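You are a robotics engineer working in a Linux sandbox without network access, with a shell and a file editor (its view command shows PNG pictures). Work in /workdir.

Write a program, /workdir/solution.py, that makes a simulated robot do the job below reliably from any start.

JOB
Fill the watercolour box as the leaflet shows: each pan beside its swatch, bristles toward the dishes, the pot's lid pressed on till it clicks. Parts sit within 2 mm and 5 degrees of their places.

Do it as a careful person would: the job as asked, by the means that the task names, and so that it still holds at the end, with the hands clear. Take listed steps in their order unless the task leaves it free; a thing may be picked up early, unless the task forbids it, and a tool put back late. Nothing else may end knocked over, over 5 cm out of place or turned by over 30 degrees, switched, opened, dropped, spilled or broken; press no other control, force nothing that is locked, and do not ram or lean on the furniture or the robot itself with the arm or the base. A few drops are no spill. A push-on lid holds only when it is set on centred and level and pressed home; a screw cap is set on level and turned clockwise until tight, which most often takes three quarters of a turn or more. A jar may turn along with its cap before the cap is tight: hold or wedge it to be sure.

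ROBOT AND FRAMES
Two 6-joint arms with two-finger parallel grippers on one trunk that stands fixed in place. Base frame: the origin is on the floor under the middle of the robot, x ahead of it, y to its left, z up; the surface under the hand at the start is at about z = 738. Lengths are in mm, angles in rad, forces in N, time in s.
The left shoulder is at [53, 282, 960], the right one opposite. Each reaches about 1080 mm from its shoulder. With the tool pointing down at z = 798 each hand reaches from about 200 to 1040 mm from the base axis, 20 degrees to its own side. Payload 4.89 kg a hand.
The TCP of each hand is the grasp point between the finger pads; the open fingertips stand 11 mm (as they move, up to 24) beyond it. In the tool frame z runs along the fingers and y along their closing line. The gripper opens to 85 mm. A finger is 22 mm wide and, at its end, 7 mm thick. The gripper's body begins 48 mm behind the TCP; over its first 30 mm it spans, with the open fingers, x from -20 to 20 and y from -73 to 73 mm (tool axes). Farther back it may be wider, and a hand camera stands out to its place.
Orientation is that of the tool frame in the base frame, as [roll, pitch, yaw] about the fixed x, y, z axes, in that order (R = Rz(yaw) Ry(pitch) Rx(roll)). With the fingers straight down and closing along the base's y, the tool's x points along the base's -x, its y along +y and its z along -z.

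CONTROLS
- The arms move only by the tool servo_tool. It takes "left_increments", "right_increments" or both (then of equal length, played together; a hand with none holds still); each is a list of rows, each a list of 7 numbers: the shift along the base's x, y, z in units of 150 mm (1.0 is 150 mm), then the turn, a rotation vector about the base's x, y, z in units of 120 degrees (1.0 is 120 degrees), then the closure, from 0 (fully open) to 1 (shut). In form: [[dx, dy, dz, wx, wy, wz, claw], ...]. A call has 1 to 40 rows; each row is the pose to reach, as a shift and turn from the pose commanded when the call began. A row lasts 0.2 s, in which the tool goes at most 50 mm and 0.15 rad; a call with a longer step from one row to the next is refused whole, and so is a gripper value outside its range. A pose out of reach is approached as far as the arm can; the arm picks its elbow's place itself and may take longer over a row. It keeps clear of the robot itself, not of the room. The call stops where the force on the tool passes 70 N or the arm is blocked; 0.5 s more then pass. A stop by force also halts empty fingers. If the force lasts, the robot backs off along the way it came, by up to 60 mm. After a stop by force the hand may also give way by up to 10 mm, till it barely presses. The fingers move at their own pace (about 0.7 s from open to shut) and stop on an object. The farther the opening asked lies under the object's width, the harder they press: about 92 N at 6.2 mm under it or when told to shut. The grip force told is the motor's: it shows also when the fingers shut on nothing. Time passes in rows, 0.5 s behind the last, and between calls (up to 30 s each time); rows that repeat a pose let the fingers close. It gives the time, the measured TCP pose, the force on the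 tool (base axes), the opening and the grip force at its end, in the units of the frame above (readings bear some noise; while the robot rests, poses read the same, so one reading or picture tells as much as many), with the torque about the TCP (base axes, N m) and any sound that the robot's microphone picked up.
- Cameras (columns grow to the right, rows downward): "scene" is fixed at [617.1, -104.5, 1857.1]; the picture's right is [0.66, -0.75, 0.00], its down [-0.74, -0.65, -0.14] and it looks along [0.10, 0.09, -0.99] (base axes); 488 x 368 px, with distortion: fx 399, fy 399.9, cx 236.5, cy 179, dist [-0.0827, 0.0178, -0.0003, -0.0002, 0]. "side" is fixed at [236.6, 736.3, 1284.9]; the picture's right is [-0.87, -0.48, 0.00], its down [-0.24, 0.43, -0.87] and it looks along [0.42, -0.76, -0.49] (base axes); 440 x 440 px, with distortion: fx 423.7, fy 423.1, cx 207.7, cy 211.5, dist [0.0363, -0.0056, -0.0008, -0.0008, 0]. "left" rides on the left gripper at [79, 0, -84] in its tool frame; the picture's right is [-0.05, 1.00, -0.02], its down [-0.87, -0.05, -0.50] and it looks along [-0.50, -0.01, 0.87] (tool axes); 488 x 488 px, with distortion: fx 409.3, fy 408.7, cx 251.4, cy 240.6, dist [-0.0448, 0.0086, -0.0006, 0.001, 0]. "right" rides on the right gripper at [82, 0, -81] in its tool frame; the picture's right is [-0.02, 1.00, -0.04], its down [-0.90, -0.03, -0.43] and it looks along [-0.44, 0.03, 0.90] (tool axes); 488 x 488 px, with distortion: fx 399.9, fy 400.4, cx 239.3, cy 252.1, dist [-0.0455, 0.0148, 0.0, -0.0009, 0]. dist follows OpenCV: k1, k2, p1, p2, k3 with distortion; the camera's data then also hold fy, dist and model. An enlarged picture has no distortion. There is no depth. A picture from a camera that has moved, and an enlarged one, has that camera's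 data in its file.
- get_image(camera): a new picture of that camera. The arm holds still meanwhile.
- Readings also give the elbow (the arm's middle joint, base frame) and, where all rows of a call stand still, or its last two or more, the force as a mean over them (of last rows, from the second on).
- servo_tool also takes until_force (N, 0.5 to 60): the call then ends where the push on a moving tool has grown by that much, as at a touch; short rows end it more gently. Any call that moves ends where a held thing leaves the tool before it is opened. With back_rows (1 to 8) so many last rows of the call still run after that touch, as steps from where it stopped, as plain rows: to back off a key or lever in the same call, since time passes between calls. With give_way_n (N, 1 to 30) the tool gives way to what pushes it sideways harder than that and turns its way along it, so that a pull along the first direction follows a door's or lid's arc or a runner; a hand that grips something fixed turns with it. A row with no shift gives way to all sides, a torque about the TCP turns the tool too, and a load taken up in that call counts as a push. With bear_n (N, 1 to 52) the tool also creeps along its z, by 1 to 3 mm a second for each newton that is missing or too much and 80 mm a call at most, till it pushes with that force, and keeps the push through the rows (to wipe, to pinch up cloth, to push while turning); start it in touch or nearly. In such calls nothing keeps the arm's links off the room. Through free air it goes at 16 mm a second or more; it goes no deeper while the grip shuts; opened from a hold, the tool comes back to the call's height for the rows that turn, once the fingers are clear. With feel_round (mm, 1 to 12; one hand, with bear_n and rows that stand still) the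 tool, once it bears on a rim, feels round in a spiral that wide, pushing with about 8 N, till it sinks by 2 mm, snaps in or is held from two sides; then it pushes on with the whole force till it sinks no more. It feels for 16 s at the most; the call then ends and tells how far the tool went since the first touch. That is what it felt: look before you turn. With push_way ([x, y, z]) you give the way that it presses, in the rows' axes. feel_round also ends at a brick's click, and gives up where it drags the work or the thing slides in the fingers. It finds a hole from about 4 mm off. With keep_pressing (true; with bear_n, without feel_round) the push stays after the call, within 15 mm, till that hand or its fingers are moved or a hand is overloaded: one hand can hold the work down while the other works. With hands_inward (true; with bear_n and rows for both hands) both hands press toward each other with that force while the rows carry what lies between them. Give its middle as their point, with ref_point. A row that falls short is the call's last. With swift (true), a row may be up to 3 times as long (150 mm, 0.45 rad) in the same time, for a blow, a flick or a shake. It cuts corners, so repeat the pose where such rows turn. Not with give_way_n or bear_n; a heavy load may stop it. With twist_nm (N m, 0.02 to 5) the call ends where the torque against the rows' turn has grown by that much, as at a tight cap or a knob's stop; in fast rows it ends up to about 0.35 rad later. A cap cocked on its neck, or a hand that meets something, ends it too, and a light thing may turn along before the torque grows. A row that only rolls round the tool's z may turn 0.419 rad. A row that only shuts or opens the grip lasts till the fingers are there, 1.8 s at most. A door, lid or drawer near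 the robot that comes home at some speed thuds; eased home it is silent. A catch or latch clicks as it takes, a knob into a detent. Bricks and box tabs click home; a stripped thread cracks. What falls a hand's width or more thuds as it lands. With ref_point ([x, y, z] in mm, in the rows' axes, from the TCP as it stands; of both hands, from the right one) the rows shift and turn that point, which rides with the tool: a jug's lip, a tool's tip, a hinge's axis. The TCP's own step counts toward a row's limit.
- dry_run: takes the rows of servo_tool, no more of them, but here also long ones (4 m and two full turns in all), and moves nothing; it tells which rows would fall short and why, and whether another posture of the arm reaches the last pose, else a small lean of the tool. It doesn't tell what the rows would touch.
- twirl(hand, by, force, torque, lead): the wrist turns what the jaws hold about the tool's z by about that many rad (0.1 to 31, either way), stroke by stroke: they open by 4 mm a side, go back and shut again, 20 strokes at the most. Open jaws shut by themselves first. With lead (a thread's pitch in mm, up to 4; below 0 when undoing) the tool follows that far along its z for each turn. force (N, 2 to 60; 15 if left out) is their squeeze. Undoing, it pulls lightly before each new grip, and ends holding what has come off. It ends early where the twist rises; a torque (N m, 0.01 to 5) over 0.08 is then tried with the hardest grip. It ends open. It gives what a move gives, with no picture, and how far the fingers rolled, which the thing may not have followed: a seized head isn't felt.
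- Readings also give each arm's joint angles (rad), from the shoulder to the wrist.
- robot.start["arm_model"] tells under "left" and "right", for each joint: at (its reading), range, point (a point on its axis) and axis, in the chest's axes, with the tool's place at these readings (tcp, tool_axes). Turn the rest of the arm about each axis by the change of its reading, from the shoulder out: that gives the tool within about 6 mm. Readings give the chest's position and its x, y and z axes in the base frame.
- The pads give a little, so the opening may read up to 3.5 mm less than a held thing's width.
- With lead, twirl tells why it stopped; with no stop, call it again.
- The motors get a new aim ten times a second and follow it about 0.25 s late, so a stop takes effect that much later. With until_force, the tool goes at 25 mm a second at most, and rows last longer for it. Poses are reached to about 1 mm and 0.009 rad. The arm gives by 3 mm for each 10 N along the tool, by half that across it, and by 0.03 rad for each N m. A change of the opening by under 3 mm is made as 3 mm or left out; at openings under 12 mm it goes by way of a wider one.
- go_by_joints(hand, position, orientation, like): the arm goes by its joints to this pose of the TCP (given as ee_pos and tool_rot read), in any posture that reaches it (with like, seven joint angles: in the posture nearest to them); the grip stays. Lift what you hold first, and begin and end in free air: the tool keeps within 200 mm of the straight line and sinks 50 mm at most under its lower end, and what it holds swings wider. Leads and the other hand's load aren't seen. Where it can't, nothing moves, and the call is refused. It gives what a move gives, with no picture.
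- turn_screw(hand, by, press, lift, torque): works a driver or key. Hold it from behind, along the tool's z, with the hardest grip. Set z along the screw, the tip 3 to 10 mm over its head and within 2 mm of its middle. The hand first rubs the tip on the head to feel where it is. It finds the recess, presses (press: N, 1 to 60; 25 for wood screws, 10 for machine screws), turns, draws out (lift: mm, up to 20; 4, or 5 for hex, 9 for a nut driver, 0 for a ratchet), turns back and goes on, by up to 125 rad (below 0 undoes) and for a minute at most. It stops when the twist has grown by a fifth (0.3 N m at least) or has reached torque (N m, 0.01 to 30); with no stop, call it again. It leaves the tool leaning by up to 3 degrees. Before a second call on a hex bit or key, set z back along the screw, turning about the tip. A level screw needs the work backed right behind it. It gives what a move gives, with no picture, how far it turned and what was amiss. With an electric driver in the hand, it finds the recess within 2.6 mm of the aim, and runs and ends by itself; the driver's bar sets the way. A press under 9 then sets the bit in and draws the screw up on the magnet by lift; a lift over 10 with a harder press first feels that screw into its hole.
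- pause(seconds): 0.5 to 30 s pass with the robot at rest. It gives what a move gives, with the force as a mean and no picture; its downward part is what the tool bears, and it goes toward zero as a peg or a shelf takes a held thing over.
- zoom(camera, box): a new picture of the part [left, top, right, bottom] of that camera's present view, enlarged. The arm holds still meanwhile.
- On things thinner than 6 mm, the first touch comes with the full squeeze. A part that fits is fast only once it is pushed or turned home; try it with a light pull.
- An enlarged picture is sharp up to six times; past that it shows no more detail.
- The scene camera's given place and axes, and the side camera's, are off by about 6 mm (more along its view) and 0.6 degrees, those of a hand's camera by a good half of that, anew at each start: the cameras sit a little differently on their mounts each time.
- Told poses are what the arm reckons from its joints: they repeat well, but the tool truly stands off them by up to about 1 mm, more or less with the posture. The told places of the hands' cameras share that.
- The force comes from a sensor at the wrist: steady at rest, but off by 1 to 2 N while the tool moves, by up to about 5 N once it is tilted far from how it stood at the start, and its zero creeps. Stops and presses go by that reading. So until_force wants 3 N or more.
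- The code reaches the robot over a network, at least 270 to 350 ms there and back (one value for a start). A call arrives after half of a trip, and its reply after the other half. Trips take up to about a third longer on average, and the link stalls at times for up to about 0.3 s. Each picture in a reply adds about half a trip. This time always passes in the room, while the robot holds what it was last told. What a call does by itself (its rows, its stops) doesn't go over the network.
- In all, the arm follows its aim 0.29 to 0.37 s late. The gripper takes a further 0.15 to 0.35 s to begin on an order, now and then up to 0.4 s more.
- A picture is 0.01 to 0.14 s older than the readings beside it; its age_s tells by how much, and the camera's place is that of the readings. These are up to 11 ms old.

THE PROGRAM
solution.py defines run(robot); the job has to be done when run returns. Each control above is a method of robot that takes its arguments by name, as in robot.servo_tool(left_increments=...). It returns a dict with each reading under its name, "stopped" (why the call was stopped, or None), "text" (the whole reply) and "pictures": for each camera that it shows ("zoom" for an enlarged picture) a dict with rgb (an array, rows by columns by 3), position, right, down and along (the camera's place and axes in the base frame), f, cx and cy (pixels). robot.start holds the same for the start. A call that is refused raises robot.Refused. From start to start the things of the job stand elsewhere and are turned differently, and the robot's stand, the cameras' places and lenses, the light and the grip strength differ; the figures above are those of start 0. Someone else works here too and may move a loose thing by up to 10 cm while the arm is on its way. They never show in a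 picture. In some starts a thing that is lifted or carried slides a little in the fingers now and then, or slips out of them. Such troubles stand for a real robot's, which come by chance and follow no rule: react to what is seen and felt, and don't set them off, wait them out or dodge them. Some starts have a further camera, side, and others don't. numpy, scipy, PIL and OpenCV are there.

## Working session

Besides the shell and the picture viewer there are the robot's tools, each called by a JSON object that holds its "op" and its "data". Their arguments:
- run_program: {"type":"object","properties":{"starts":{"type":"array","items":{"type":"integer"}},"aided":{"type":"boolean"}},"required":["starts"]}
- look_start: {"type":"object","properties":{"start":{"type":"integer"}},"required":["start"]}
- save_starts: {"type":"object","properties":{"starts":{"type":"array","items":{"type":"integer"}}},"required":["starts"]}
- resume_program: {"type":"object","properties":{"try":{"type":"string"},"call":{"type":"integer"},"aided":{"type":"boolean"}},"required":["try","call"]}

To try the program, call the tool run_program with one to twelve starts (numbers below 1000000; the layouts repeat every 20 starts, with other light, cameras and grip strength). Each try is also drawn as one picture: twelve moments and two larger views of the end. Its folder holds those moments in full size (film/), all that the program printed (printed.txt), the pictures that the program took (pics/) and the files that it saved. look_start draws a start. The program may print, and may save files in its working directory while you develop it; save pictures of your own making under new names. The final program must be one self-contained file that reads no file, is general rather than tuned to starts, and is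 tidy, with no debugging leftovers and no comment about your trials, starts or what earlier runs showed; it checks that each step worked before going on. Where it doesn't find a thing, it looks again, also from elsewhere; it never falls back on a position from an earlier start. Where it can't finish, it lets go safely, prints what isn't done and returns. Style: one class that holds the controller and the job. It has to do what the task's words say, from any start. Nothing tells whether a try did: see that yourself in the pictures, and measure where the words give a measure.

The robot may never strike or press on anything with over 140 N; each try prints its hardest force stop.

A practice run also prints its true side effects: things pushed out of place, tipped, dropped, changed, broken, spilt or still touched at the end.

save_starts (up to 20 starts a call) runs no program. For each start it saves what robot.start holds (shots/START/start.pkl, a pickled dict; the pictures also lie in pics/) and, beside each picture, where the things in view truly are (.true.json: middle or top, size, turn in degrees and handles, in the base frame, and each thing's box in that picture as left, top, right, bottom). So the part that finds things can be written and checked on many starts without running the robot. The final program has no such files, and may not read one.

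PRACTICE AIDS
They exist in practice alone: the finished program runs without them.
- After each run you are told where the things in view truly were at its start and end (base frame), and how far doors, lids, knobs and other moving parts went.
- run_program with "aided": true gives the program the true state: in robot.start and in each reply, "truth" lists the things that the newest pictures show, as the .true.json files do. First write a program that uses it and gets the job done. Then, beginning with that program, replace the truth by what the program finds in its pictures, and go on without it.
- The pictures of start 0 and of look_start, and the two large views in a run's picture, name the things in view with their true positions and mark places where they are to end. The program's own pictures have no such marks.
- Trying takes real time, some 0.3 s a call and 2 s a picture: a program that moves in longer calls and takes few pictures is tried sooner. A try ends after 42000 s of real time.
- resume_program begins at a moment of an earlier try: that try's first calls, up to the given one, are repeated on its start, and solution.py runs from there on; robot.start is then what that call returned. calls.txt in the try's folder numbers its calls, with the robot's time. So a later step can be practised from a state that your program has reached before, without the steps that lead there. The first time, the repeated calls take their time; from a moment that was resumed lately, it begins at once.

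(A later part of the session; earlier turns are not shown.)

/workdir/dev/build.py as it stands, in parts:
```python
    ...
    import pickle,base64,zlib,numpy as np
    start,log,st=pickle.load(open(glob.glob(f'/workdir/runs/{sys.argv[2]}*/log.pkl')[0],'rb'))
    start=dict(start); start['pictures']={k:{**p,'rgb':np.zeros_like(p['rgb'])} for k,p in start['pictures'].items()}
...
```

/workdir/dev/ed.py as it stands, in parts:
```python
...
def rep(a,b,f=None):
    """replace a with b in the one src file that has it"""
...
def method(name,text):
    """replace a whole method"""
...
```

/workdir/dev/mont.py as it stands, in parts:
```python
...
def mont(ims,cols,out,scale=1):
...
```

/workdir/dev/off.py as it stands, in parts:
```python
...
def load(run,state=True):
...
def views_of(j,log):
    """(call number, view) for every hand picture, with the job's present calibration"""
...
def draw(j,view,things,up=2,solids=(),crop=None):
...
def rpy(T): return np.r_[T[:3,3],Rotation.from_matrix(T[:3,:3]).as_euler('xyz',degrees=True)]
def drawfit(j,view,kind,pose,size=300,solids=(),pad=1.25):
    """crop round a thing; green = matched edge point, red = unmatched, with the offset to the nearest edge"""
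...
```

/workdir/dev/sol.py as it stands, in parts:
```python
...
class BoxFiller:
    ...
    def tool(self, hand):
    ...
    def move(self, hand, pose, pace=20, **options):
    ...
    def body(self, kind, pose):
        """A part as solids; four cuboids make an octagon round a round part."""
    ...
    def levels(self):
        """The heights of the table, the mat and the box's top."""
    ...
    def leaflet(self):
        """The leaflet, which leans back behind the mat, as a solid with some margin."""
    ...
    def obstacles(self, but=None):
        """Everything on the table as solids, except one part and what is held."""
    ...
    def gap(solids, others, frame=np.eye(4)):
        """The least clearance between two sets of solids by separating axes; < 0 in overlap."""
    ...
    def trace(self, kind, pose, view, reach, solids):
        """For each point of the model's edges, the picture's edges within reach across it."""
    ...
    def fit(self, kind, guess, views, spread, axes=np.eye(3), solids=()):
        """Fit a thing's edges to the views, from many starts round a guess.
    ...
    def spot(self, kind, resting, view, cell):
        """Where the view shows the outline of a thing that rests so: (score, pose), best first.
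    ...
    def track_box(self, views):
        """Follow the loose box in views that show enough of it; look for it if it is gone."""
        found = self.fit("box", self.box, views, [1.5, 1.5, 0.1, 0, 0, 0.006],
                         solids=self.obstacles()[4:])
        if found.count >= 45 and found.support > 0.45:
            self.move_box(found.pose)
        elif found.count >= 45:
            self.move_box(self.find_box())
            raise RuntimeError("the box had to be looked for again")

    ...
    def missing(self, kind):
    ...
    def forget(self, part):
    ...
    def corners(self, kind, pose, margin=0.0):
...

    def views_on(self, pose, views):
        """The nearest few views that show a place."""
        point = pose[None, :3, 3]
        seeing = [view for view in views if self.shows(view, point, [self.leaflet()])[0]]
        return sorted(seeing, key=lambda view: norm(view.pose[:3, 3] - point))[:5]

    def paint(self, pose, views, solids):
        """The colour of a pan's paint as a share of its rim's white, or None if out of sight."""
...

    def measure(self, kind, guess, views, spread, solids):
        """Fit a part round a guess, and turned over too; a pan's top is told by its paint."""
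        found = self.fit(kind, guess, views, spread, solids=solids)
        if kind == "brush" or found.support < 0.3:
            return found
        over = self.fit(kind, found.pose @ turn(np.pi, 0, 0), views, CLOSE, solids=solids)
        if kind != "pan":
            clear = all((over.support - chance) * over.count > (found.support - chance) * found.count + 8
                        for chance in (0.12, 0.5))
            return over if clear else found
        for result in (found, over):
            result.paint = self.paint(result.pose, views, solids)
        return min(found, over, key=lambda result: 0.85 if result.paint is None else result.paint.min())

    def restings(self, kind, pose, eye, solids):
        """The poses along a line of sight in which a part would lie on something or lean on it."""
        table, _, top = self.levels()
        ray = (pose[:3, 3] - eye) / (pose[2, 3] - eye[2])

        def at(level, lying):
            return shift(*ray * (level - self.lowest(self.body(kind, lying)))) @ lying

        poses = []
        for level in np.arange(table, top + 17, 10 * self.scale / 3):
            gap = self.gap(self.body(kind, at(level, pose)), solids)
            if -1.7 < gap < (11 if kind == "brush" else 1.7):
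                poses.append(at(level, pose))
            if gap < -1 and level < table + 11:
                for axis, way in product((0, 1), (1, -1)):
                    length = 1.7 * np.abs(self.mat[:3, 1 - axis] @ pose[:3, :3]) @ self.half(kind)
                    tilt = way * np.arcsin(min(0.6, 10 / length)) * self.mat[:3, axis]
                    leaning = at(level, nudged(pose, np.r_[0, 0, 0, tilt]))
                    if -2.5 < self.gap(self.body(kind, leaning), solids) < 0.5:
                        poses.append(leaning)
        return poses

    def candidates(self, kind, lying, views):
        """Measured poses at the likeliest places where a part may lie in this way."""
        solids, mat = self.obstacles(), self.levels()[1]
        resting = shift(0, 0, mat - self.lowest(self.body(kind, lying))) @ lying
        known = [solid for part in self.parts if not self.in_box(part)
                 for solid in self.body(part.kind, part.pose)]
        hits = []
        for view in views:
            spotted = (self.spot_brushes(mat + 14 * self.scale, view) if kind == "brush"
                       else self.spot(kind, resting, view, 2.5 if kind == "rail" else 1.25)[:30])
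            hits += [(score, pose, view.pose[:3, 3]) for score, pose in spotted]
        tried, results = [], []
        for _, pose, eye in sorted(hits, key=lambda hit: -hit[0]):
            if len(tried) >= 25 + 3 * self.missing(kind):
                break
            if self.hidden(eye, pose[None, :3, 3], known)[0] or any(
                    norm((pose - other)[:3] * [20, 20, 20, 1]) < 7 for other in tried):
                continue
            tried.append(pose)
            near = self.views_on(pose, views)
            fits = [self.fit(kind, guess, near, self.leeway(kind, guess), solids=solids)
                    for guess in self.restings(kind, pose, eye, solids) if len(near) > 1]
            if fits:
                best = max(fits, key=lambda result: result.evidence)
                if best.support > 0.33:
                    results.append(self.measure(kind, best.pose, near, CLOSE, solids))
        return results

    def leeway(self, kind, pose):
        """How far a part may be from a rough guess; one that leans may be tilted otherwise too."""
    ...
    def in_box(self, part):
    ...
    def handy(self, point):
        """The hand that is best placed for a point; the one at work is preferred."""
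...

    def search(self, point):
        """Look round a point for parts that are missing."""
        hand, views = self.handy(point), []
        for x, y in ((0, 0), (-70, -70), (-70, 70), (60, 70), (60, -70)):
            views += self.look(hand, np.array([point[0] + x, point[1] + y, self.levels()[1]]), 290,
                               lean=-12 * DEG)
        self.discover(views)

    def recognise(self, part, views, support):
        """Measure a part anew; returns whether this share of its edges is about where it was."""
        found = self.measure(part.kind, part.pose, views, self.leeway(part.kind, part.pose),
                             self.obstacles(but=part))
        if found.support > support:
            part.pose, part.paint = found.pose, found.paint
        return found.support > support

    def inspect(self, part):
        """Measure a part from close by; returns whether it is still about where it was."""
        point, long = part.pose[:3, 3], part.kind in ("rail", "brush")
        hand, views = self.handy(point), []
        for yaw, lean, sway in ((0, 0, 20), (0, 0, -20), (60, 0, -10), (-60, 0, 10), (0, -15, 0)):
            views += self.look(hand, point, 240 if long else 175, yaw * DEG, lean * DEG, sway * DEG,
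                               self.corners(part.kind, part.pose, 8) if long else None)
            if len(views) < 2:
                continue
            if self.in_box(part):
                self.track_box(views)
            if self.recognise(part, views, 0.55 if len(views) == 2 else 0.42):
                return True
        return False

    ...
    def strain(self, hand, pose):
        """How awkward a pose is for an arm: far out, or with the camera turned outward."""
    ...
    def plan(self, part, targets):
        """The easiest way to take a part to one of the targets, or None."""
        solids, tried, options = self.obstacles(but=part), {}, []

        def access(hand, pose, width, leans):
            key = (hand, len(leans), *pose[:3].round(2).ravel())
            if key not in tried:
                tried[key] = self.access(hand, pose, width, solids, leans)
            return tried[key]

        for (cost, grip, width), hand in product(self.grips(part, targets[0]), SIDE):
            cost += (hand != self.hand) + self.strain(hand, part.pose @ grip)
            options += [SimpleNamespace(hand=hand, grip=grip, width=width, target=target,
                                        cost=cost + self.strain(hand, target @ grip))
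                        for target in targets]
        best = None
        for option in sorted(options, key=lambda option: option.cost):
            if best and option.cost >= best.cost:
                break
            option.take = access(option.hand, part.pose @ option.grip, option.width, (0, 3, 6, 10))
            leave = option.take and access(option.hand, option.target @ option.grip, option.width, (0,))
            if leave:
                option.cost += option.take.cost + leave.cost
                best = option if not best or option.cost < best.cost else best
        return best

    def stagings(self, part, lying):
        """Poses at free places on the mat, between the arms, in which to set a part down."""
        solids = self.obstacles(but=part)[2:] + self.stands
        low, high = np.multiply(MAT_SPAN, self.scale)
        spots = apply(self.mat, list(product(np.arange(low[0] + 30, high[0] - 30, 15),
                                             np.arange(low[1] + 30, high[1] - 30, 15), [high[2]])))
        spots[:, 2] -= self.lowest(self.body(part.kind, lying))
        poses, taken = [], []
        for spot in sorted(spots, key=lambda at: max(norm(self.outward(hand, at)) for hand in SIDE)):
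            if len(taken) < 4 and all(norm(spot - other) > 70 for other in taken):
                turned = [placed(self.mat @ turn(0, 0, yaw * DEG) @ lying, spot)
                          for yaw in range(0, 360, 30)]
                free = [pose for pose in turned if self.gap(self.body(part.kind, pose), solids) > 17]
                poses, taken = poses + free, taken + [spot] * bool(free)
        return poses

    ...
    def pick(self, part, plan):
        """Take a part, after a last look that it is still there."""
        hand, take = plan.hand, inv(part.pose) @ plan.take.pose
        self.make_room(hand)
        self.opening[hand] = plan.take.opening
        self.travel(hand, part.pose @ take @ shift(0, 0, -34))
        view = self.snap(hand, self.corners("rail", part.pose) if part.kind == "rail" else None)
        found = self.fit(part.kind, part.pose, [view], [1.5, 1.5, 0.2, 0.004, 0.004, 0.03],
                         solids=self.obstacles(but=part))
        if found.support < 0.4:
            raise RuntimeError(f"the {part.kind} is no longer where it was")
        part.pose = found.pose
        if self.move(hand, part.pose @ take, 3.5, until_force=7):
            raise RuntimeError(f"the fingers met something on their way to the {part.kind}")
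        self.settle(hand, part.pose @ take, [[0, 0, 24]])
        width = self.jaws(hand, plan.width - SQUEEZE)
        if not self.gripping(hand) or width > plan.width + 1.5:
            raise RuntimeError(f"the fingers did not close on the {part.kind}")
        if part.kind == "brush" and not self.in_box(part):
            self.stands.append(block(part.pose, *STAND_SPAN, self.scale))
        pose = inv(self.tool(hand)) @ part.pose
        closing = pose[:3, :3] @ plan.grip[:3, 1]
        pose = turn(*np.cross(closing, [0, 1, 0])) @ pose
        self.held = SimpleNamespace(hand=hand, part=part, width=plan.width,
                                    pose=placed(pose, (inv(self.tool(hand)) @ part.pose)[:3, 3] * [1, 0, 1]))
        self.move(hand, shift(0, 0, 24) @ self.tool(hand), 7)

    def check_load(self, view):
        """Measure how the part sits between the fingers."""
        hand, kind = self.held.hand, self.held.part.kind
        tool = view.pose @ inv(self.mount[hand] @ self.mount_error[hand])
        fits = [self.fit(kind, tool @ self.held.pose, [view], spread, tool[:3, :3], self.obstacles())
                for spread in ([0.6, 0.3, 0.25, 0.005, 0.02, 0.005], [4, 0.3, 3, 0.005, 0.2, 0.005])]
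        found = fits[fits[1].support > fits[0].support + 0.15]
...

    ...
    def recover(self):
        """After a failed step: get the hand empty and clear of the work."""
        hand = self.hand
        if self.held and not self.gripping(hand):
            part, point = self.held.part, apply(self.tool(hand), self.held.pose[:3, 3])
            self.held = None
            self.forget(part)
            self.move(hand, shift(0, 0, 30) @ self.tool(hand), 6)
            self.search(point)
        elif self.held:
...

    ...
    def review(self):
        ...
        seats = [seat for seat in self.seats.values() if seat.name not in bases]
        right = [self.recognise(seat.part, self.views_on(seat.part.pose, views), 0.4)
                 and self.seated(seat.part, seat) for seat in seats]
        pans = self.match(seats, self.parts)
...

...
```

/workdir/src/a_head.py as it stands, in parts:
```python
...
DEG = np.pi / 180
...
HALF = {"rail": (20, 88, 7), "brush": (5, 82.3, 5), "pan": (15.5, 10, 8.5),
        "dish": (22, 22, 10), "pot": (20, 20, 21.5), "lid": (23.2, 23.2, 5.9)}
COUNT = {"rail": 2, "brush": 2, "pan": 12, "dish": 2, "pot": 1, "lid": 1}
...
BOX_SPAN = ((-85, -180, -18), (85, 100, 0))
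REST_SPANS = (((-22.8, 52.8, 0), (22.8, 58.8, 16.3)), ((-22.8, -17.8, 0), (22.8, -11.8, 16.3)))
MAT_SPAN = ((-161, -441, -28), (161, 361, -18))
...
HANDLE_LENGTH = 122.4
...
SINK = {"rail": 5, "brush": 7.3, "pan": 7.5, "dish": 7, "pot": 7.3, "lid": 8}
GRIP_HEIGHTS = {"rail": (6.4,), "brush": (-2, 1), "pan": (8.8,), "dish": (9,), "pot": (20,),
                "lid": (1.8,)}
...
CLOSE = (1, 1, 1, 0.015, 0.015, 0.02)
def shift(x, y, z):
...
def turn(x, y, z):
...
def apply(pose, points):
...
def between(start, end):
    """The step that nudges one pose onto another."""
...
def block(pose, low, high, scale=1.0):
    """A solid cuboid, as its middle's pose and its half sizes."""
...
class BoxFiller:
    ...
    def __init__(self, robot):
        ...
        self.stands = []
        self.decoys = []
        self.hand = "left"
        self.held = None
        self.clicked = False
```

```bash
cd /workdir && cat > dev/tr.sh <<'EOF'
#!/bin/bash
# usage: tr.sh run from to [width]
sed "s/{'until_force': \([0-9]*\)}/\1/; s/  */ /g" runs/$1*/trace.txt | awk -v a=$2 -v b=$3 '{n=substr($1,2)+0} n>=a && n<=b' | cut -c1-${4:-150}
EOF
chmod +x dev/tr.sh; dev/tr.sh 012_start1/ 224 275 | grep -v "track_box\|check_load"; grep discover runs/012_start1/trace.txt | sed 's/.*\(.\{420\}\)$/\1/' | head -4;  grep discover runs/012_start1/trace.txt | head -1 | cut -c1-260
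cat > /tmp/a.py <<'EOF'
import sys; sys.path.insert(0,'dev')
from off import *
j,log=load('012_start1/'); st=j.states; j.__dict__.update(st[184]); V={v.call:v for v in views_of(j,log)}
p=[p for p in j.parts if p.kind=='brush' and not j.in_box(p)][0]
mont([draw(j,V[c],[('brush',p.pose)],1) for c in (167,186,188,190)],4,'v/a.png')
EOF
python /tmp/a.py
```

```text
818, -470, 753, 1, -2, 74, 0.57), ('pan', 740, -336, 752, 1, 0, -1, 0.58), ('pan', 654, -384, 753, 2, -2, 73, 0.56), ('pan', 717, -422, 752, 1, -1, 43, 0.52), ('pan', 754, -269, 753, 1, -1, 59, 0.52), ('pan', 852, -419, 753, 1, 1, 7, 0.53), ('dish', 881, -317, 754, 0, -1, 0, 0.64), ('dish', 915, -418, 755, 0, -1, 0, 0.55), ('pot', 686, 224, 766, 1, 0, 0, 0.64), ('lid', 641, 88, 750, 0, 0, 0, 0.69)] missing {'pan': 2}
 ('pan', 654, -384, 753, 2, -2, 73, 0.56), ('pan', 717, -422, 752, 1, -1, 43, 0.52), ('pan', 754, -269, 753, 1, -1, 59, 0.52), ('pan', 852, -419, 753, 1, 1, 7, 0.53), ('dish', 881, -317, 754, 0, -1, 0, 0.64), ('dish', 915, -418, 755, 0, -1, 0, 0.55), ('pot', 686, 224, 766, 1, 0, 0, 0.64), ('lid', 641, 88, 750, 0, 0, 0, 0.69), ('brush', 743, 137, 756, 5, 0, -6, 0.49), ('pan', 659, 227, 765, 7, 89, 4, 0.45)] missing {}
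 ('pan', 654, -384, 753, 2, -2, 73, 0.56), ('pan', 717, -422, 752, 1, -1, 43, 0.52), ('pan', 754, -269, 753, 1, -1, 59, 0.52), ('pan', 852, -419, 753, 1, 1, 7, 0.53), ('dish', 881, -317, 754, 0, -1, 0, 0.64), ('dish', 915, -418, 755, 0, -1, 0, 0.55), ('pot', 686, 224, 766, 1, 0, 0, 0.64), ('lid', 641, 88, 750, 0, 0, 0, 0.69), ('brush', 743, 137, 756, 5, 0, -6, 0.49), ('pan', 659, 227, 765, 7, 89, 4, 0.45)] missing {}
, ('pan', 717, -422, 752, 1, -1, 43, 0.52), ('pan', 754, -269, 753, 1, -1, 59, 0.52), ('pan', 852, -419, 753, 1, 1, 7, 0.53), ('dish', 881, -317, 754, 0, -1, 0, 0.64), ('dish', 915, -418, 755, 0, -1, 0, 0.55), ('pot', 686, 224, 766, 1, 0, 0, 0.64), ('lid', 641, 88, 750, 0, 0, 0, 0.69), ('brush', 743, 137, 756, 5, 0, -6, 0.49), ('pan', 659, 227, 765, 7, 89, 4, 0.45), ('pan', 656, -227, 752, 1, 0, 51, 0.68)] missing {}
#119 t=203 discover [('rail', 952, 240, 752, 0, 0, 160, 0.74), ('rail', 838, 187, 752, 0, 1, 166, 0.65), ('brush', 746, 178, 759, 1, 0, 179, 0.54), ('brush', 770, 177, 758, 2, 0, 178, 0.47), ('pan', 801, -363, 752, -1, -2, 110, 0.63), ('pan', 740, -455, 752, 0sed: can't read runs/012_start1/*/trace.txt: No such file or directory
Traceback (most recent call last):
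  File "/tmp/a.py", line 3, in <module>
    j,log=load('012_start1/'); st=j.states; j.__dict__.update(st[184]); V={v.call:v for v in views_of(j,log)}
          ~~~~^^^^^^^^^^^^^^^
  File "/workdir/dev/off.py", line 22, in load
    f=glob.glob(f'/workdir/runs/{run}*/log.pkl')[0]
      ~~~~~~~~~~~~~~~~~~~~~~~~~~~~~~~~~~~~~~~~~~^^^
IndexError: list index out of range
```

View /workdir/v/a.png

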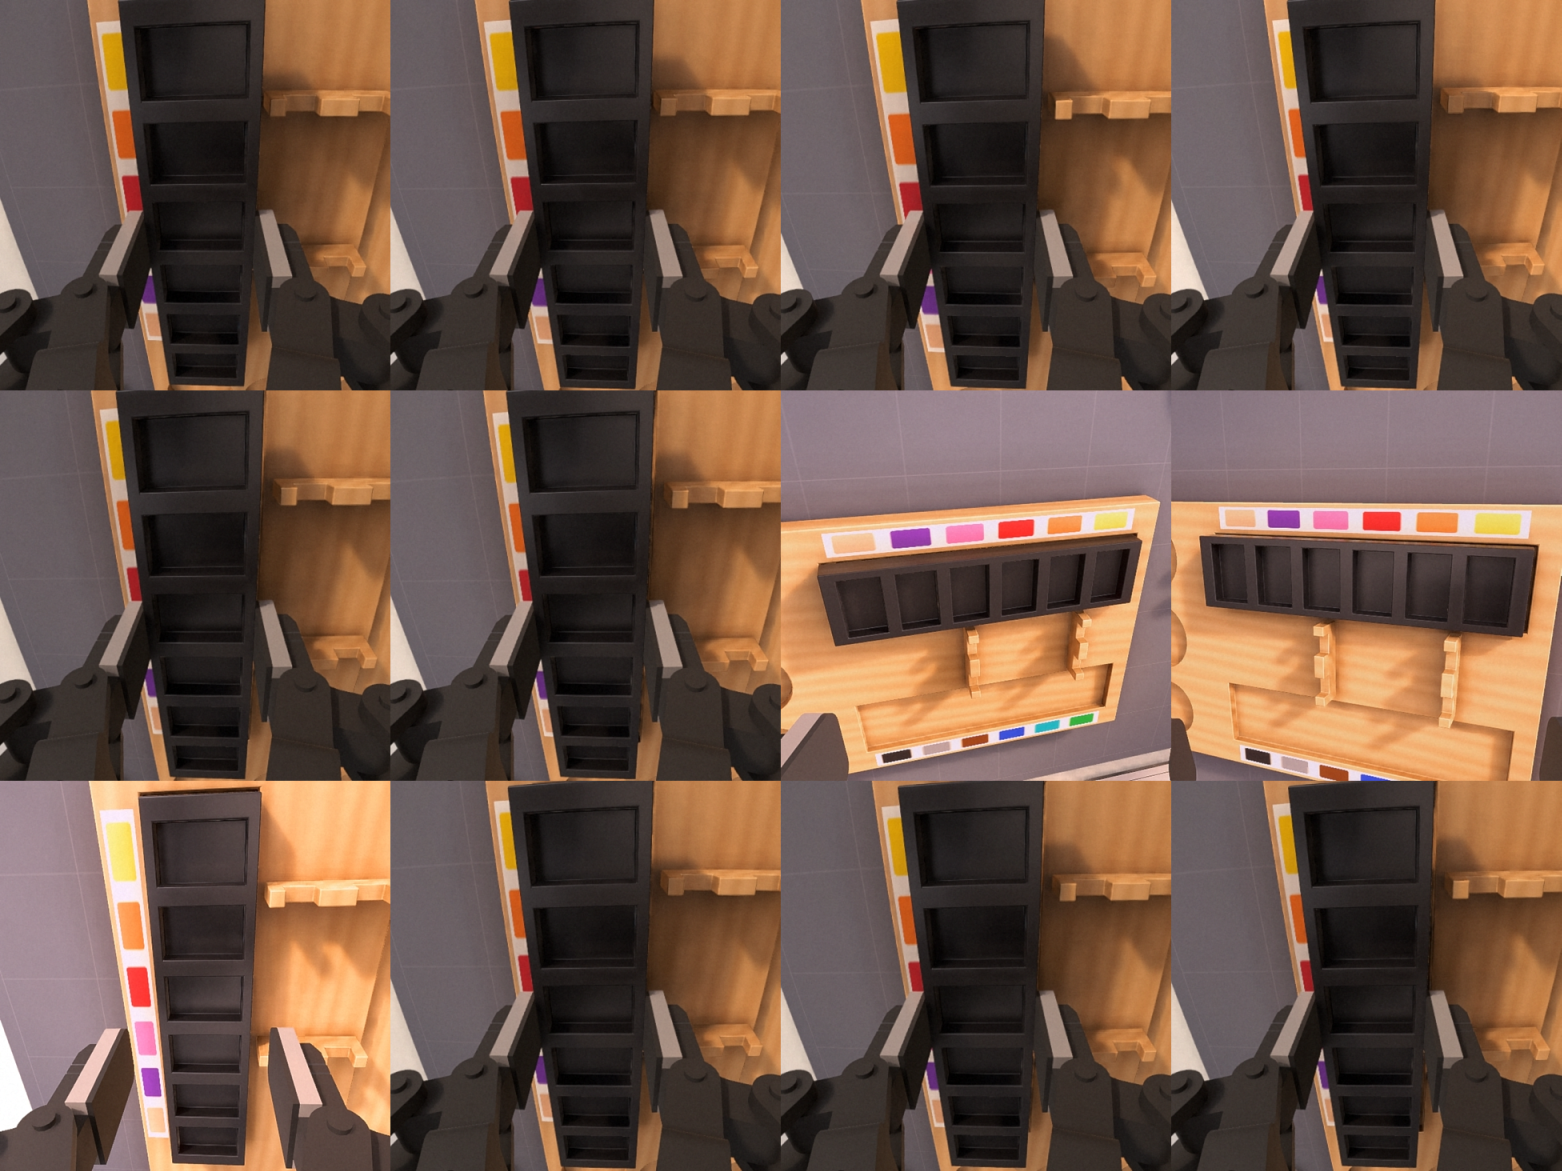

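```bash
cd /workdir && sed -i 's#runs/$1\*/trace#runs/$1/trace#' dev/tr.sh && sed -i "s#glob.glob(f'/workdir/runs/{run}\*/log.pkl')\[0\]#sorted(glob.glob(f'/workdir/runs/{run}*/log.pkl'),key=len)[0]#" dev/off.py && sed -i "s#glob.glob(f'/workdir/runs/{sys.argv\[2\]}\*/log.pkl')\[0\]#sorted(glob.glob(f'/workdir/runs/{sys.argv[2]}*/log.pkl'),key=len)[0]#" dev/build.py; rm v/a.png; dev/tr.sh 012_start1 224 275 | grep -v "track_box\|check_load\|fit inspect pan"; python /tmp/a.py
```

```text
#224 t=456 discover [('pan', 801, -363, 752, -1, -2, 110, 0.63), ('pan', 740, -455, 752, 0, 0, 132, 0.64), ('pan', 801, -309, 752, 1, -2, 45, 0.58), (
#224 t=456 == advance near brush cpu 76
#234 t=483 inspect False pan [ 712. -113.6 778.2 3.8 87.8 2.6] None
#234 t=483 search [ 712. -114. 778.]
#244 t=496 discover [('pan', 801, -363, 752, -1, -2, 110, 0.63), ('pan', 740, -455, 752, 0, 0, 132, 0.64), ('pan', 801, -309, 752, 1, -2, 45, 0.58), (
#244 t=496 == advance near brush cpu 85
#248 t=510 fit inspect brush 2 sup 0.54 n 272 moved [ 0.2 0.2 0.8 0.4 -0.3 0.4]
#250 t=515 fit inspect brush 3 sup 0.55 n 408 moved [-0. 0.2 1. 0.6 -0.2 0.2]
#250 t=515 inspect True brush [743.4 137.5 757.1 5.6 -0.1 -5.7] None
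#250 t=515 pick left cost 2.6 w 9.6 open 18.6 [746.3 168. 780.9 179.9 -5.6 84.3] -> [777.9 -28.2 797.6 180. 0. 88.7]
#252 t=521 fit pick brush 1 sup 0.70 n 97 moved [-0. -0.6 0. -0. 0. -0.1]
#253 t=525 move left 7 stopped left [-0.3 0.6 -5.4] F [0.2, -0.2, 1.2] []
#253 t=525 FAIL advance the fingers met something on their way to the brush
#253 t=525 recover
#254 t=527 == advance near brush cpu 85
#258 t=535 fit inspect brush 2 sup 0.57 n 272 moved [ 0.1 0.7 0.2 -0.4 -0.1 0.2]
#258 t=535 inspect True brush [743.4 137.5 757.4 5.2 -0.3 -5.6] None
#258 t=535 pick left cost 2.6 w 9.6 open 18.6 [746.3 168.2 780.9 179.7 -5.2 84.4] -> [777.9 -28.2 797.6 180. 0. 88.7]
#260 t=542 fit pick brush 1 sup 0.69 n 102 moved [-0.2 -0.6 0. -0. 0. -0.3]
#261 t=546 move left 7 stopped left [-0.9 0.9 -5.4] F [0.2, 0.2, 0.4] []
#261 t=546 FAIL advance the fingers met something on their way to the brush
#261 t=546 recover
#262 t=548 == advance near brush cpu 86
#266 t=556 fit inspect brush 2 sup 0.54 n 272 moved [ 0.2 0.5 -0.1 0.1 -0.1 0.3]
#268 t=560 fit inspect brush 3 sup 0.54 n 408 moved [ 0.2 0.7 0. 0. -0.1 0.2]
#268 t=560 inspect True brush [743.4 137.6 757.4 5.2 -0.4 -5.6] None
#268 t=560 pick left cost 2.6 w 9.6 open 18.6 [746.3 168.2 780.9 179.6 -5.2 84.4] -> [777.9 -28.2 797.6 180. 0. 88.7]
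#270 t=567 fit pick brush 1 sup 0.73 n 97 moved [-0.1 -1.1 0. -0. 0. -0.2]
#271 t=571 move left 7 stopped left [-0.2 -0.1 -5.4] F [0.3, -0.1, 0.6] []
#271 t=571 FAIL advance the fingers met something on their way to the brush
#271 t=571 recover
#272 t=573 == advance near brush cpu 86Traceback (most recent call last):
  File "/tmp/a.py", line 3, in <module>
    j,log=load('012_start1/'); st=j.states; j.__dict__.update(st[184]); V={v.call:v for v in views_of(j,log)}
          ~~~~^^^^^^^^^^^^^^^
  File "/workdir/dev/off.py", line 22, in load
    f=sorted(glob.glob(f'/workdir/runs/{run}*/log.pkl'),key=len)[0]
      ~~~~~~~~~~~~~~~~~~~~~~~~~~~~~~~~~~~~~~~~~~~~~~~~~~~~~~~~~~^^^
IndexError: list index out of range
```

View /workdir/v/a.png

```text
The path /workdir/v/a.png does not exist. Please provide a valid path.
```

```bash
cd /workdir && sed -i "s#012_start1/#012_start1#; s/(167,186,188,190)/(167,171,186,246)/" /tmp/a.py && python /tmp/a.py; dev/tr.sh 012_start1 173 177; sed -n '172,177p' runs/012_start1/calls.txt | cut -c1-200
```

```text
#173 t=356 jaws left 4.6 -> 9.6 33.5 F [0.5, -0.9, 0.0]
#176 t=365 fit check_load brush 1 sup 0.82 n 39 moved [ 0.2 0.2 -0. -0.3 0. 0. ]
#176 t=365 fit check_load brush 1 sup 0.88 n 38 moved [ 0.1 0.2 -2.2 1.4 -0. 0. ]
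#176 t=365 fit track_box box 1 sup 0.80 n 165 moved [ 0.7 0.5 -0.1 0. 0. 0. ]
#177 t=368 move left 7 free left [-0.3 0.4 -0.1] F [0.4, -0.3, 0.0] []
#177 t=368 settle [ 0.3 -0.4 0.1 0.1 -0. 0.1]
172 354.6 s servo_tool
173 356.4 s servo_tool
174 358.2 s servo_tool
175 365.3 s servo_tool
176 365.6 s get_image
177 367.5 s servo_tool
```

View /workdir/v/a.png

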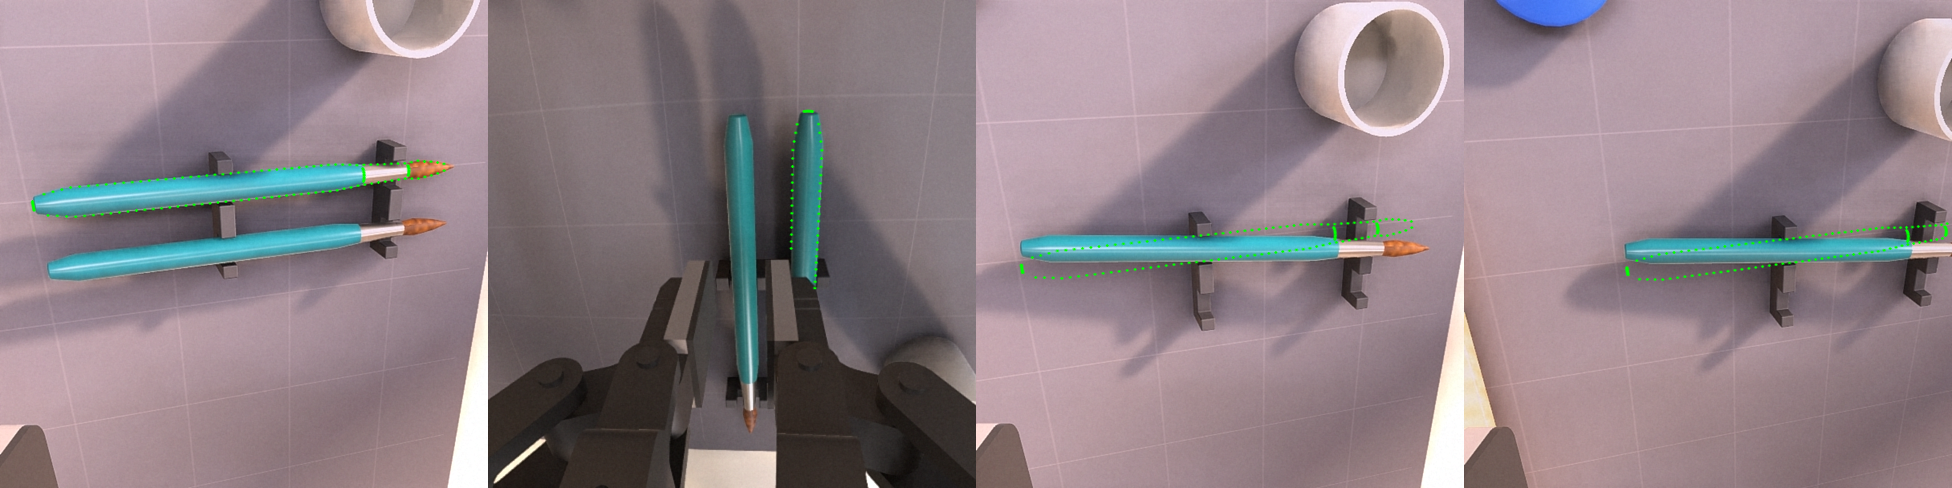

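```bash
cd /workdir && cat > /tmp/a.py <<'EOF'
import sys; sys.path.insert(0,'dev')
from off import *
j,log=load('012_start1'); st=j.states; j.__dict__.update(st[119]); V=[v for v in views_of(j,log) if 42<v.call<=119]
print(len(V),j.arm_error,{h:between(np.eye(4),m)*[1,1,1,57,57,57] for h,m in j.mount_error.items()})
j9,_=load('009'); print(j9.scale,j9.arm_error,{h:between(np.eye(4),m)*[1,1,1,57,57,57] for h,m in j9.mount_error.items()})
ims=[]
for name,P in (('red',shift(656,-227,754)@turn(0,0,51*DEG)),('beige',shift(709,-522,744)@turn(0,0,15*DEG)@turn(np.pi,0,0)),('pink',shift(851.5,-418.4,754.3)@turn(0,0,7*DEG))):
    near=j.views_on(P,V); sol_=j.obstacles()[:6]
    r=j.measure('pan',P,near,CLOSE,sol_); print(name,len(near),rpy(r.pose),r.support,r.evidence,r.paint)
    for v in near:
        hits=j.spot('pan',shift(0,0,754.3),v,1.25); d=[norm(h[1][:2,3]-P[:2,3]) for h in hits]; k=np.argmin(d); print('  ',v.call,'rank',k,'of',len(hits),'score %.2f d %.1f'%(hits[k][0],d[k]),'faint %.1f'%v.faint)
    ims+=[drawfit(j,v,'pan',r.pose,240,sol_) for v in near]+[np.zeros((240,240,3),np.uint8)]*(5-len(near))
mont(ims,5,'v/a.png')
EOF
python /tmp/a.py
```

```text
38 {'left': array([-0.06, -0.16,  0.02]), 'right': array([ 0.06,  0.16, -0.02])} {'left': array([ 3.89,  4.34,  6.57, -0.16, -0.07, -0.35]), 'right': array([ 3.85, -1.76,  3.08, -0.09, -0.26, -0.1 ])}
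0.9651116229453184 {'left': array([-0.06, -0.15, -0.05]), 'right': array([0.06, 0.15, 0.05])} {'left': array([ 3.86,  4.34,  6.43, -0.18, -0.04, -0.43]), 'right': array([ 3.82, -1.8 ,  3.03, -0.1 , -0.24, -0.18])}
red 5 [ 655.9  -226.59  752.02    0.17   -0.65   51.24] 0.5471082925796509 127.72616577148438 [0.86 0.22 0.25]
   56 rank 3 of 57 score 0.48 d 1.0 faint 2.3
   46 rank 1 of 91 score 0.44 d 0.2 faint 2.2
   54 rank 3 of 39 score 0.47 d 0.6 faint 2.1
   48 rank 0 of 58 score 0.48 d 0.8 faint 2.0
   52 rank 1 of 16 score 0.50 d 1.5 faint 1.8
beige 5 [ 709.34 -521.14  743.   -179.94   -0.72   15.52] 0.4957953691482544 46.071346282958984 None
   76 rank 1 of 39 score 0.48 d 2.0 faint 2.0
   66 rank 4 of 56 score 0.46 d 5.3 faint 2.4
   74 rank 1 of 27 score 0.48 d 7.8 faint 1.8
   68 rank 2 of 32 score 0.50 d 9.2 faint 2.0
   72 rank 0 of 19 score 0.43 d 11.2 faint 1.8
pink 5 [ 851.72 -418.75  753.04    0.38    0.3     6.78] 0.5414067506790161 100.67994689941406 [0.99 0.49 0.74]
   62 rank 0 of 25 score 0.36 d 1.0 faint 2.1
   80 rank 1 of 23 score 0.29 d 2.1 faint 2.0
   64 rank 2 of 38 score 0.43 d 0.1 faint 2.3
   60 rank 0 of 22 score 0.33 d 6.9 faint 2.2
   78 rank 1 of 33 score 0.43 d 0.4 faint 2.0
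```

View /workdir/v/a.png

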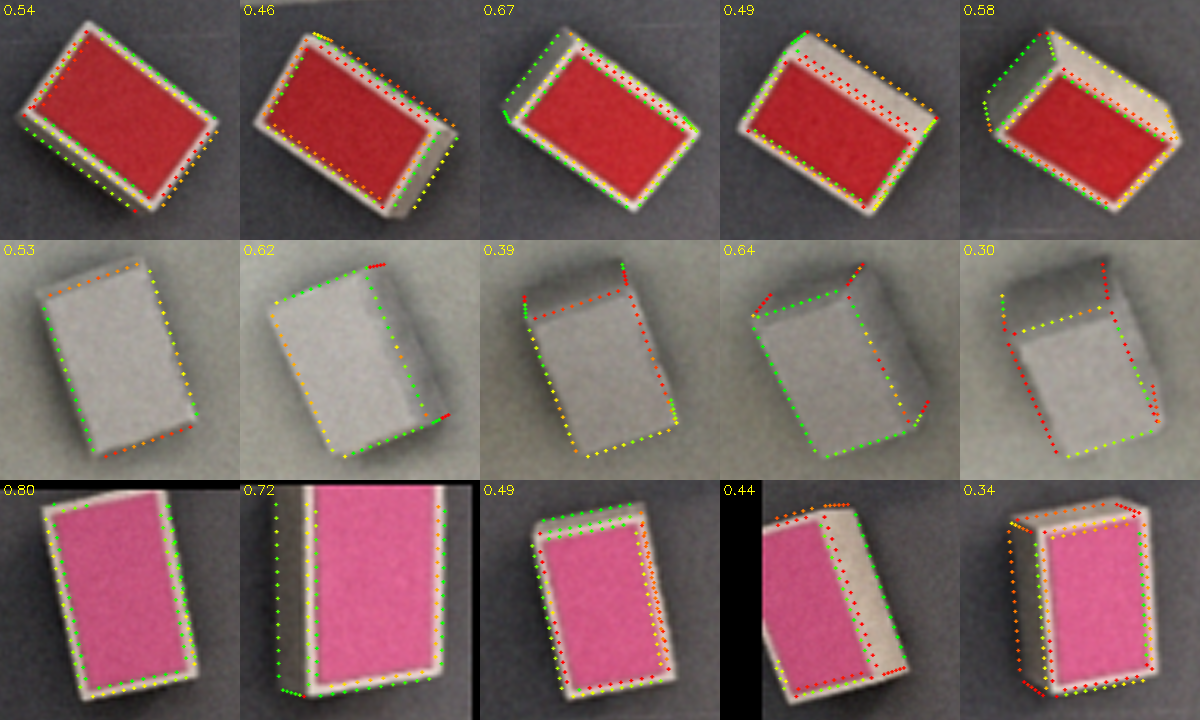

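```bash
cd /workdir && cat > /tmp/e.py <<'EOF'
import sys; sys.path.insert(0,'/workdir/dev')
from ed import *
method('obstacles','''
    def bodies(self, but=None):
        """The brush rests and the parts as solids, except one part and what is held."""
        solids = [block(self.box, *span, self.scale) for span in REST_SPANS]
        for part in self.parts:
            if part is not but and not (self.held and self.held.part is part):
                solids += self.body(part.kind, part.pose)
        return solids

    def things(self, but=None):
        """Everything that stands on the mat and the table."""
        return [self.leaflet(), block(self.box, *BOX_SPAN, self.scale), *self.bodies(but)]

    def obstacles(self, but=None):
        """The table, the mat and everything on them, once the box has told where they are."""
        if self.mat is None:
            return []
        table = block(shift(0, 0, self.levels()[0]), (150, -900, -60), (1400, 900, 0))
        return [table, block(self.mat, *MAT_SPAN, self.scale), *self.things(but)]
''')
rep('''        found = self.fit("box", self.box, views, [1.5, 1.5, 0.1, 0, 0, 0.006],
                         solids=self.obstacles()[4:])''','''        found = self.fit("box", self.box, views, [1.5, 1.5, 0.1, 0, 0, 0.006], solids=self.bodies())''')
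method('measure','''
    def measure(self, kind, guess, views, spread, solids):
        """Fit a part round a guess, and turned over too; a pan's top is told by its paint."""
        found = self.fit(kind, guess, views, spread, solids=solids)
        if found.support < 0.3:
            return found
        butt = (2 * HALF["brush"][1] - HANDLE_LENGTH) * self.scale
        flip = shift(0, butt, 0) @ turn(0, 0, np.pi) if kind == "brush" else turn(np.pi, 0, 0)
        over = self.fit(kind, found.pose @ flip, views, CLOSE, solids=solids)
        if kind != "pan":
            clear = all((over.support - chance) * over.count > (found.support - chance) * found.count + 8
                        for chance in (0.12, 0.5))
            return over if clear else found
        for result in (found, over):
            result.paint = self.paint(result.pose, views, solids)
        return min(found, over, key=lambda result: 0.85 if result.paint is None else result.paint.min())
''')
rep('''    def restings(self, kind, pose, eye, solids):''','''    def restings(self, kind, pose, eye):''')
rep('''        table, _, top = self.levels()
''','''        solids, (table, _, top) = self.obstacles(), self.levels()
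''')
rep('top + 17, 10','top + 21, 10')
rep('solids, mat = self.obstacles(), self.levels()[1]','solids, mat = self.things(), self.levels()[1]')
rep('self.restings(kind, pose, eye, solids)','self.restings(kind, pose, eye)')
method('discover','''
    def discover(self, views, kinds=COUNT):
        """Add the parts of these kinds that are missing from the list and that the views show."""
        for kind in filter(self.missing, kinds):
            ways = [np.eye(4), turn(np.pi / 2, 0, 0), turn(0, np.pi / 2, 0)]
            found = [result for lying in ways[:{"pan": 3, "pot": 2}.get(kind, 1)]
                     for result in self.candidates(kind, lying, views)]
            for part in sorted(found, key=lambda result: -result.evidence):
                free = self.gap(self.body(kind, part.pose), self.obstacles()) > -5
                decoy = any(self.alike(kind, part.pose, pose, 3) for pose in self.decoys)
                if self.missing(kind) and part.support > 0.42 and free and not decoy:
                    self.parts.append(part)
''')
rep('''    def views_on(self''','''    def alike(self, kind, pose, other, tolerance):
        """Whether a part takes up the same space in two poses."""
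        apart = norm(self.corners(kind, pose)[:, None] - self.corners(kind, other), axis=2)
        return apart.min(1).max() < tolerance

    def views_on(self''')
rep('''    def search(self, point):
        """Look round a point for parts that are missing."""
        hand, views = self.handy(point), []
''','''    def search(self, part):
        """Strike a lost part from the list and look for it round its last place."""
        self.parts = [other for other in self.parts if other is not part]
        point = part.pose[:3, 3]
        hand, views = self.handy(point), []
''')
rep('''                               lean=-12 * DEG)
        self.discover(views)''','''                               lean=-12 * DEG)
        self.discover(views, [part.kind])''')
method('forget','')
method('recognise','''
    def recognise(self, part, views, enough):
        """Measure a part anew if enough of its edges are found; returns the share that was."""
        kind, solids = part.kind, self.things(but=part)
        found = self.measure(kind, part.pose, views, self.leeway(kind, part.pose), solids)
        if found.support < 0.6:
            angles = 4 / np.hypot(np.roll(HALF[kind], 1), np.roll(HALF[kind], 2))
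            rough = self.fit(kind, part.pose, views, [3, 3, 3, *angles], part.pose[:3, :3], solids)
            if rough.support > found.support + 0.08:
                found = self.measure(kind, rough.pose, views, CLOSE, solids)
        if found.support > enough:
            part.pose, part.paint = found.pose, found.paint
        return found.support
''')
rep('''            if self.recognise(part, views, 0.55 if len(views) == 2 else 0.42):
                return True
''','''            enough = 0.58 if len(views) == 2 else 0.45
            support = self.recognise(part, views, enough)
            if not 0.3 < support <= enough:
                return support > enough
''')
rep('''self.recognise(seat.part, self.views_on(seat.part.pose, views), 0.4)
''','''self.recognise(seat.part, self.views_on(seat.part.pose, views), 0.4) > 0.4
''')
rep('''            self.forget(part)
            self.decoys.append(part.pose[:3, 3])
            self.search(part.pose[:3, 3])''','''            self.decoys.append(part.pose)
            self.search(part)''')
rep('''            part, point = self.held.part, apply(self.tool(hand), self.held.pose[:3, 3])
            self.held = None
            self.forget(part)
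            self.move(hand, shift(0, 0, 30) @ self.tool(hand), 6)
            self.search(point)''','''            part = self.held.part
            part.pose, self.held = self.tool(hand) @ self.held.pose, None
            self.move(hand, shift(0, 0, 30) @ self.tool(hand), 6)
            self.search(part)''')
rep('self.obstacles(but=part)[2:] + self.stands','self.things(but=part) + self.stands')
rep('''0.004, 0.004, 0.03],
                         solids=self.obstacles(but=part))''','''0.004, 0.004, 0.03],
                         solids=self.things(but=part))''')
rep('tool[:3, :3], self.obstacles())','tool[:3, :3], self.things())')
rep('''        self.decoys = []
''','''        self.decoys = []
        self.mishaps = []
''')
rep('''            cost += (hand != self.hand) + self.strain(hand, part.pose @ grip)
''','''            cost += (hand != self.hand) + self.strain(hand, part.pose @ grip)
            cost += sum(1.5 for pose in self.mishaps
                        if norm((pose - part.pose @ grip) * [40, 40, 40, 1]) < 9)
''')
rep('''        hand = self.hand
        if self.held and not''','''        hand = self.hand
        self.mishaps.append(self.tool(hand))
        if self.held and not''')
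rep('"brush": (-2, 1)','"brush": (0, 2)')
EOF
python /tmp/e.py; for r in 012_start5 012_start10; do echo $r; grep -h "FAIL\|search\|inspect False\|seated False" runs/$r/trace.txt | cut -c1-120; grep -h "seated" runs/$r/trace.txt | tail -38 | sed 's/.*True//; s/  */ /g' | tr '\n' ';' | cut -c1-2000; echo; grep -h "discover" runs/$r/trace.txt | sed 's/.*\(.\{100\}\)$/\1/'; grep -c "move.*8}" runs/$r/trace.txt; grep -c " pick [lr][ei]" runs/$r/trace.txt; grep "heard" runs/$r/trace.txt | cut -c1-140; done
```

```text
012_start5
#150 t=291 FAIL advance the rail slipped out of the fingers
#151 t=294 search [971. 284. 771.]
#215 t=418  inspect False brush [768.7 239.7 753.5   1.    0.  175.2] None
#215 t=418 search [769. 240. 753.]
#246 t=475  seated False near brush [ 0.1  0.8 -0.9  1.3 -0.3  0.1]
#295 t=575 FAIL advance the pan slipped out of the fingers
#296 t=577 search [ 751. -269.  803.]
 far rail [ 0.5 0. -0.2 0. 0.1 0. ]; near rail [ 0.1 -0.4 -0.4 0. 0.1 -0. ]; far brush [-0.3 0.4 0.1 0.2 -0.1 -0.3];#246 t=475 seated False near brush [ 0.1 0.8 -0.9 1.3 -0.3 0.1]; near brush [-0.4 -0.7 0.1 0.4 0. -0. ]; far pan 4 [ 0.7 -0.2 0.5 0.1 0.2 -179.8]; far pan 1 [ 0.1 -0.3 0.5 -0.1 0.7 0.1]; far pan 2 [ -0.1 0.5 0.8 0. -1. 179.5]; far pan 3 [ -1. 0.1 0.6 -0.1 -0.4 179.8]; far pan 5 [ 0.3 0.7 0.3 0.2 0.2 179.7]; far pan 6 [ 0.3 0.7 0. -0. 0.3 179.9]; near pan 4 [ 0.7 -0.4 0.6 -0.1 0.1 179.7]; near pan 1 [ 0.7 -0.6 0.7 -0.4 0.1 0.1]; near pan 2 [ 0.6 -0.3 1. 0.2 -0.6 179.7]; near pan 3 [ 0.1 0.8 0.1 0.2 0.2 179.6]; near pan 5 [ 0.2 0.7 0.3 0. -0. -0.3]; near pan 6 [ -0.4 0.7 0.8 -0.1 -0.1 179.9]; middle dish [ 0.3 -0. 0.3 0.2 -0. 14.7]; near dish [ 0.6 -0.3 0.3 0.5 0.1 15. ]; pot [ -0.6 -0.5 -0.5 -0.1 -0.3 -44.8]; lid [-0.1 -0.2 -0.5 0.4 0.3 30. ]; far brush [-0.2 0.1 -0.6 -0.2 -0.1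 -0.6]; near brush [-0.2 -1.2 -1.3 0.5 0. -0.1]; far pan 4 [ 0.9 -0.1 0.3 1.1 0.6 -179.6]; far pan 1 [ 0.5 -0.6 0.1 -1.8 0. -0. ]; far pan 2 [ 0.3 -0.1 0.2 2.1 -0.3 179.4]; far pan 3 [ 0.4 -0.4 0.3 1.3 0.2 179.8]; far pan 5 [ 0.4 0.4 0.6 0.7 0.1 179.7]; far pan 6 [ 0.2 0.7 0.6 0.5 0.4 179.8]; near pan 4 [ 0.5 -0.1 -0.3 0.1 0. 179.9]; near pan 1 [ 0.4 -0.2 0.2 -2.5 -0.2 -0.1]; near pan 2 [ 0.2 0.4 0.7 0. -0.4 179.2]; near pan 3 [ -0.3 0.7 0.7 -0.2 0.2 179.5]; near pan 5 [ 0.2 0.4 -0.4 -0.3 0.1 -0.3]; near pan 6 [ -0.2 1.1 0.6 -0.5 -0.3 179.8]; middle dish [ 0.3 0.3 0.1 0.1 0.2 14.8]; near dish [ 0.6 0.2 0.2 0.2 0.1 15. ]; lid [-0.2 -0.2 -0.9 0.2 0. 30. ];

, 0.58), ('pot', 657, 366, 751, -1, 0, 0, 0.67), ('lid', 618, -370, 745, 1, -1, 0, 0.65)] missing {}
 0.67), ('lid', 618, -370, 745, 1, -1, 0, 0.65), ('rail', 971, 284, 747, 0, 0, 50, 0.83)] missing {}
0.67), ('lid', 618, -370, 745, 1, -1, 0, 0.65), ('brush', 764, 199, 754, 4, 0, -8, 0.45)] missing {}
 0.67), ('lid', 618, -370, 745, 1, -1, 0, 0.65), ('pan', 729, -335, 748, 0, 1, 42, 0.58)] missing {}
30
24
#602 t=1194   move right {'until_force': 8} free left [-0.2 -0.1 -3.8] F [-1.1, -0.2, 5.6] ['heard: snap']
012_start10
#184 t=361  seated False far brush [ 0.5  1.4  0.1 -0.1 -0.3 -0.3]
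#544 t=1114 FAIL advance the pot slipped out of the fingers
#545 t=1116 search [660. 264. 816.]
 near rail [ 0.6 -0.2 -0.8 -0.2 -0.5 -0.2];#184 t=361 seated False far brush [ 0.5 1.4 0.1 -0.1 -0.3 -0.3]; far brush [ 0.2 0.5 -0.4 -0. -0.1 -0. ]; near brush [ 0.5 -0.2 -0.2 -0.1 0.2 0.1]; far pan 4 [ 0. 0.8 0.4 0.1 0.3 180. ]; far pan 1 [ 1. -0.2 -0.7 -0.2 -0.1 0.2]; far pan 2 [ -0.3 0.8 0.2 -0. 0.3 179.7]; far pan 3 [ 0.2 0.5 0.4 0.2 0.1 179.9]; far pan 5 [ -0.5 0.6 0.2 -0.1 0.5 179.8]; far pan 6 [ -0.2 0.9 -0.1 0.1 0.7 180. ]; near pan 4 [ 0.5 -0.1 -0.1 -0.4 0.3 -179.9]; near pan 1 [ 0.4 -0.2 0.5 0.6 -0. 0. ]; near pan 2 [ 0.4 -0.7 0.2 -0.1 -0.1 179.9]; near pan 3 [ 0.4 -0.3 0.2 -0.1 -0.1 -179.8]; near pan 5 [ 0.1 0.1 0.5 -0.2 0. 179.9]; near pan 6 [ 0.5 -0.1 0.3 -0.1 -0.2 -180. ]; middle dish [ 0.3 -0.2 -0. 0.2 -0.2 0. ]; near dish [ 0.3 -0.2 0.1 0.1 -0.2 15. ]; pot [ -0.4 -0.5 -0.7 -0.2 -0.5 -29.8]; lid [ -0.1 0.1 0.4 -0.6 0.5 -14.7]; lid [ -0.3 0.4 -0.9 -0.7 0.6 -14.7]; far brush [-0.2 0.2 0.2 -0. -0.1 -0.1]; near brush [ 0.5 -0.5 0.1 -0.1 0.2 0. ]; far pan 4 [ -0.1 0.9 -0.6 -0.4 -1.1 -179.8]; far pan 1 [ 0.4 0.1 -0.8 -1.4 1.2 0.6]; far pan 2 [ -0.3 0.6 0.4 -0.1 0.5 179.6]; far pan 3 [ 0.2 0.5 -0.3 -0.3 -0.9 180. ]; far pan 5 [ -0.4 0.6 0.1 -0.9 0.7 -180. ]; far pan 6 [ -0.3 1. -0.6 -0.5 -0.3 179.9]; near pan 4 [ 0.5 0. -0.1 -0. 0.4 -180. ]; near pan 1 [ 0.5 0.2 -0.1 0.6 0.1 -0. ]; near pan 2 [ 0.4 -0.5 -0.2 -0.2 0.2 179.7]; near pan 3 [ 0.3 -0. -0.1 -0.7 -0.1 -179.8]; near pan 5 [ 0.3 -0.1 0.1 0.5 0.1 180. ]; near pan 6 [ 0.6 -0.2 0.1 -0.2 -0.5 -180. ]; middle dish [ 0.2 -0. -0. -0.2 -0.3 -0. ]; near dish [ 0.2 -0.1 -0.1 -0.2 -0.3 15. ]; lid [ -0.2 0.4 -0.8 -0.2 0.3 -14.7];

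, 0, 0.72), ('pot', 614, 353, 760, 0, -1, 0, 0.8), ('lid', 650, 168, 745, 0, 0, 0, 0.94)] missing {}
0 discover [('lid', 650, 168, 745, 0, 0, 0, 0.94), ('pot', 619, 338, 761, 0, 0, 0, 0.87)] missing {}
33
24
#598 t=1221   move right {'until_force': 20} stopped left [ -1.   -0.2 -38.9] F [-1.2, 0.3, 2.7] ['heard: snap']
```

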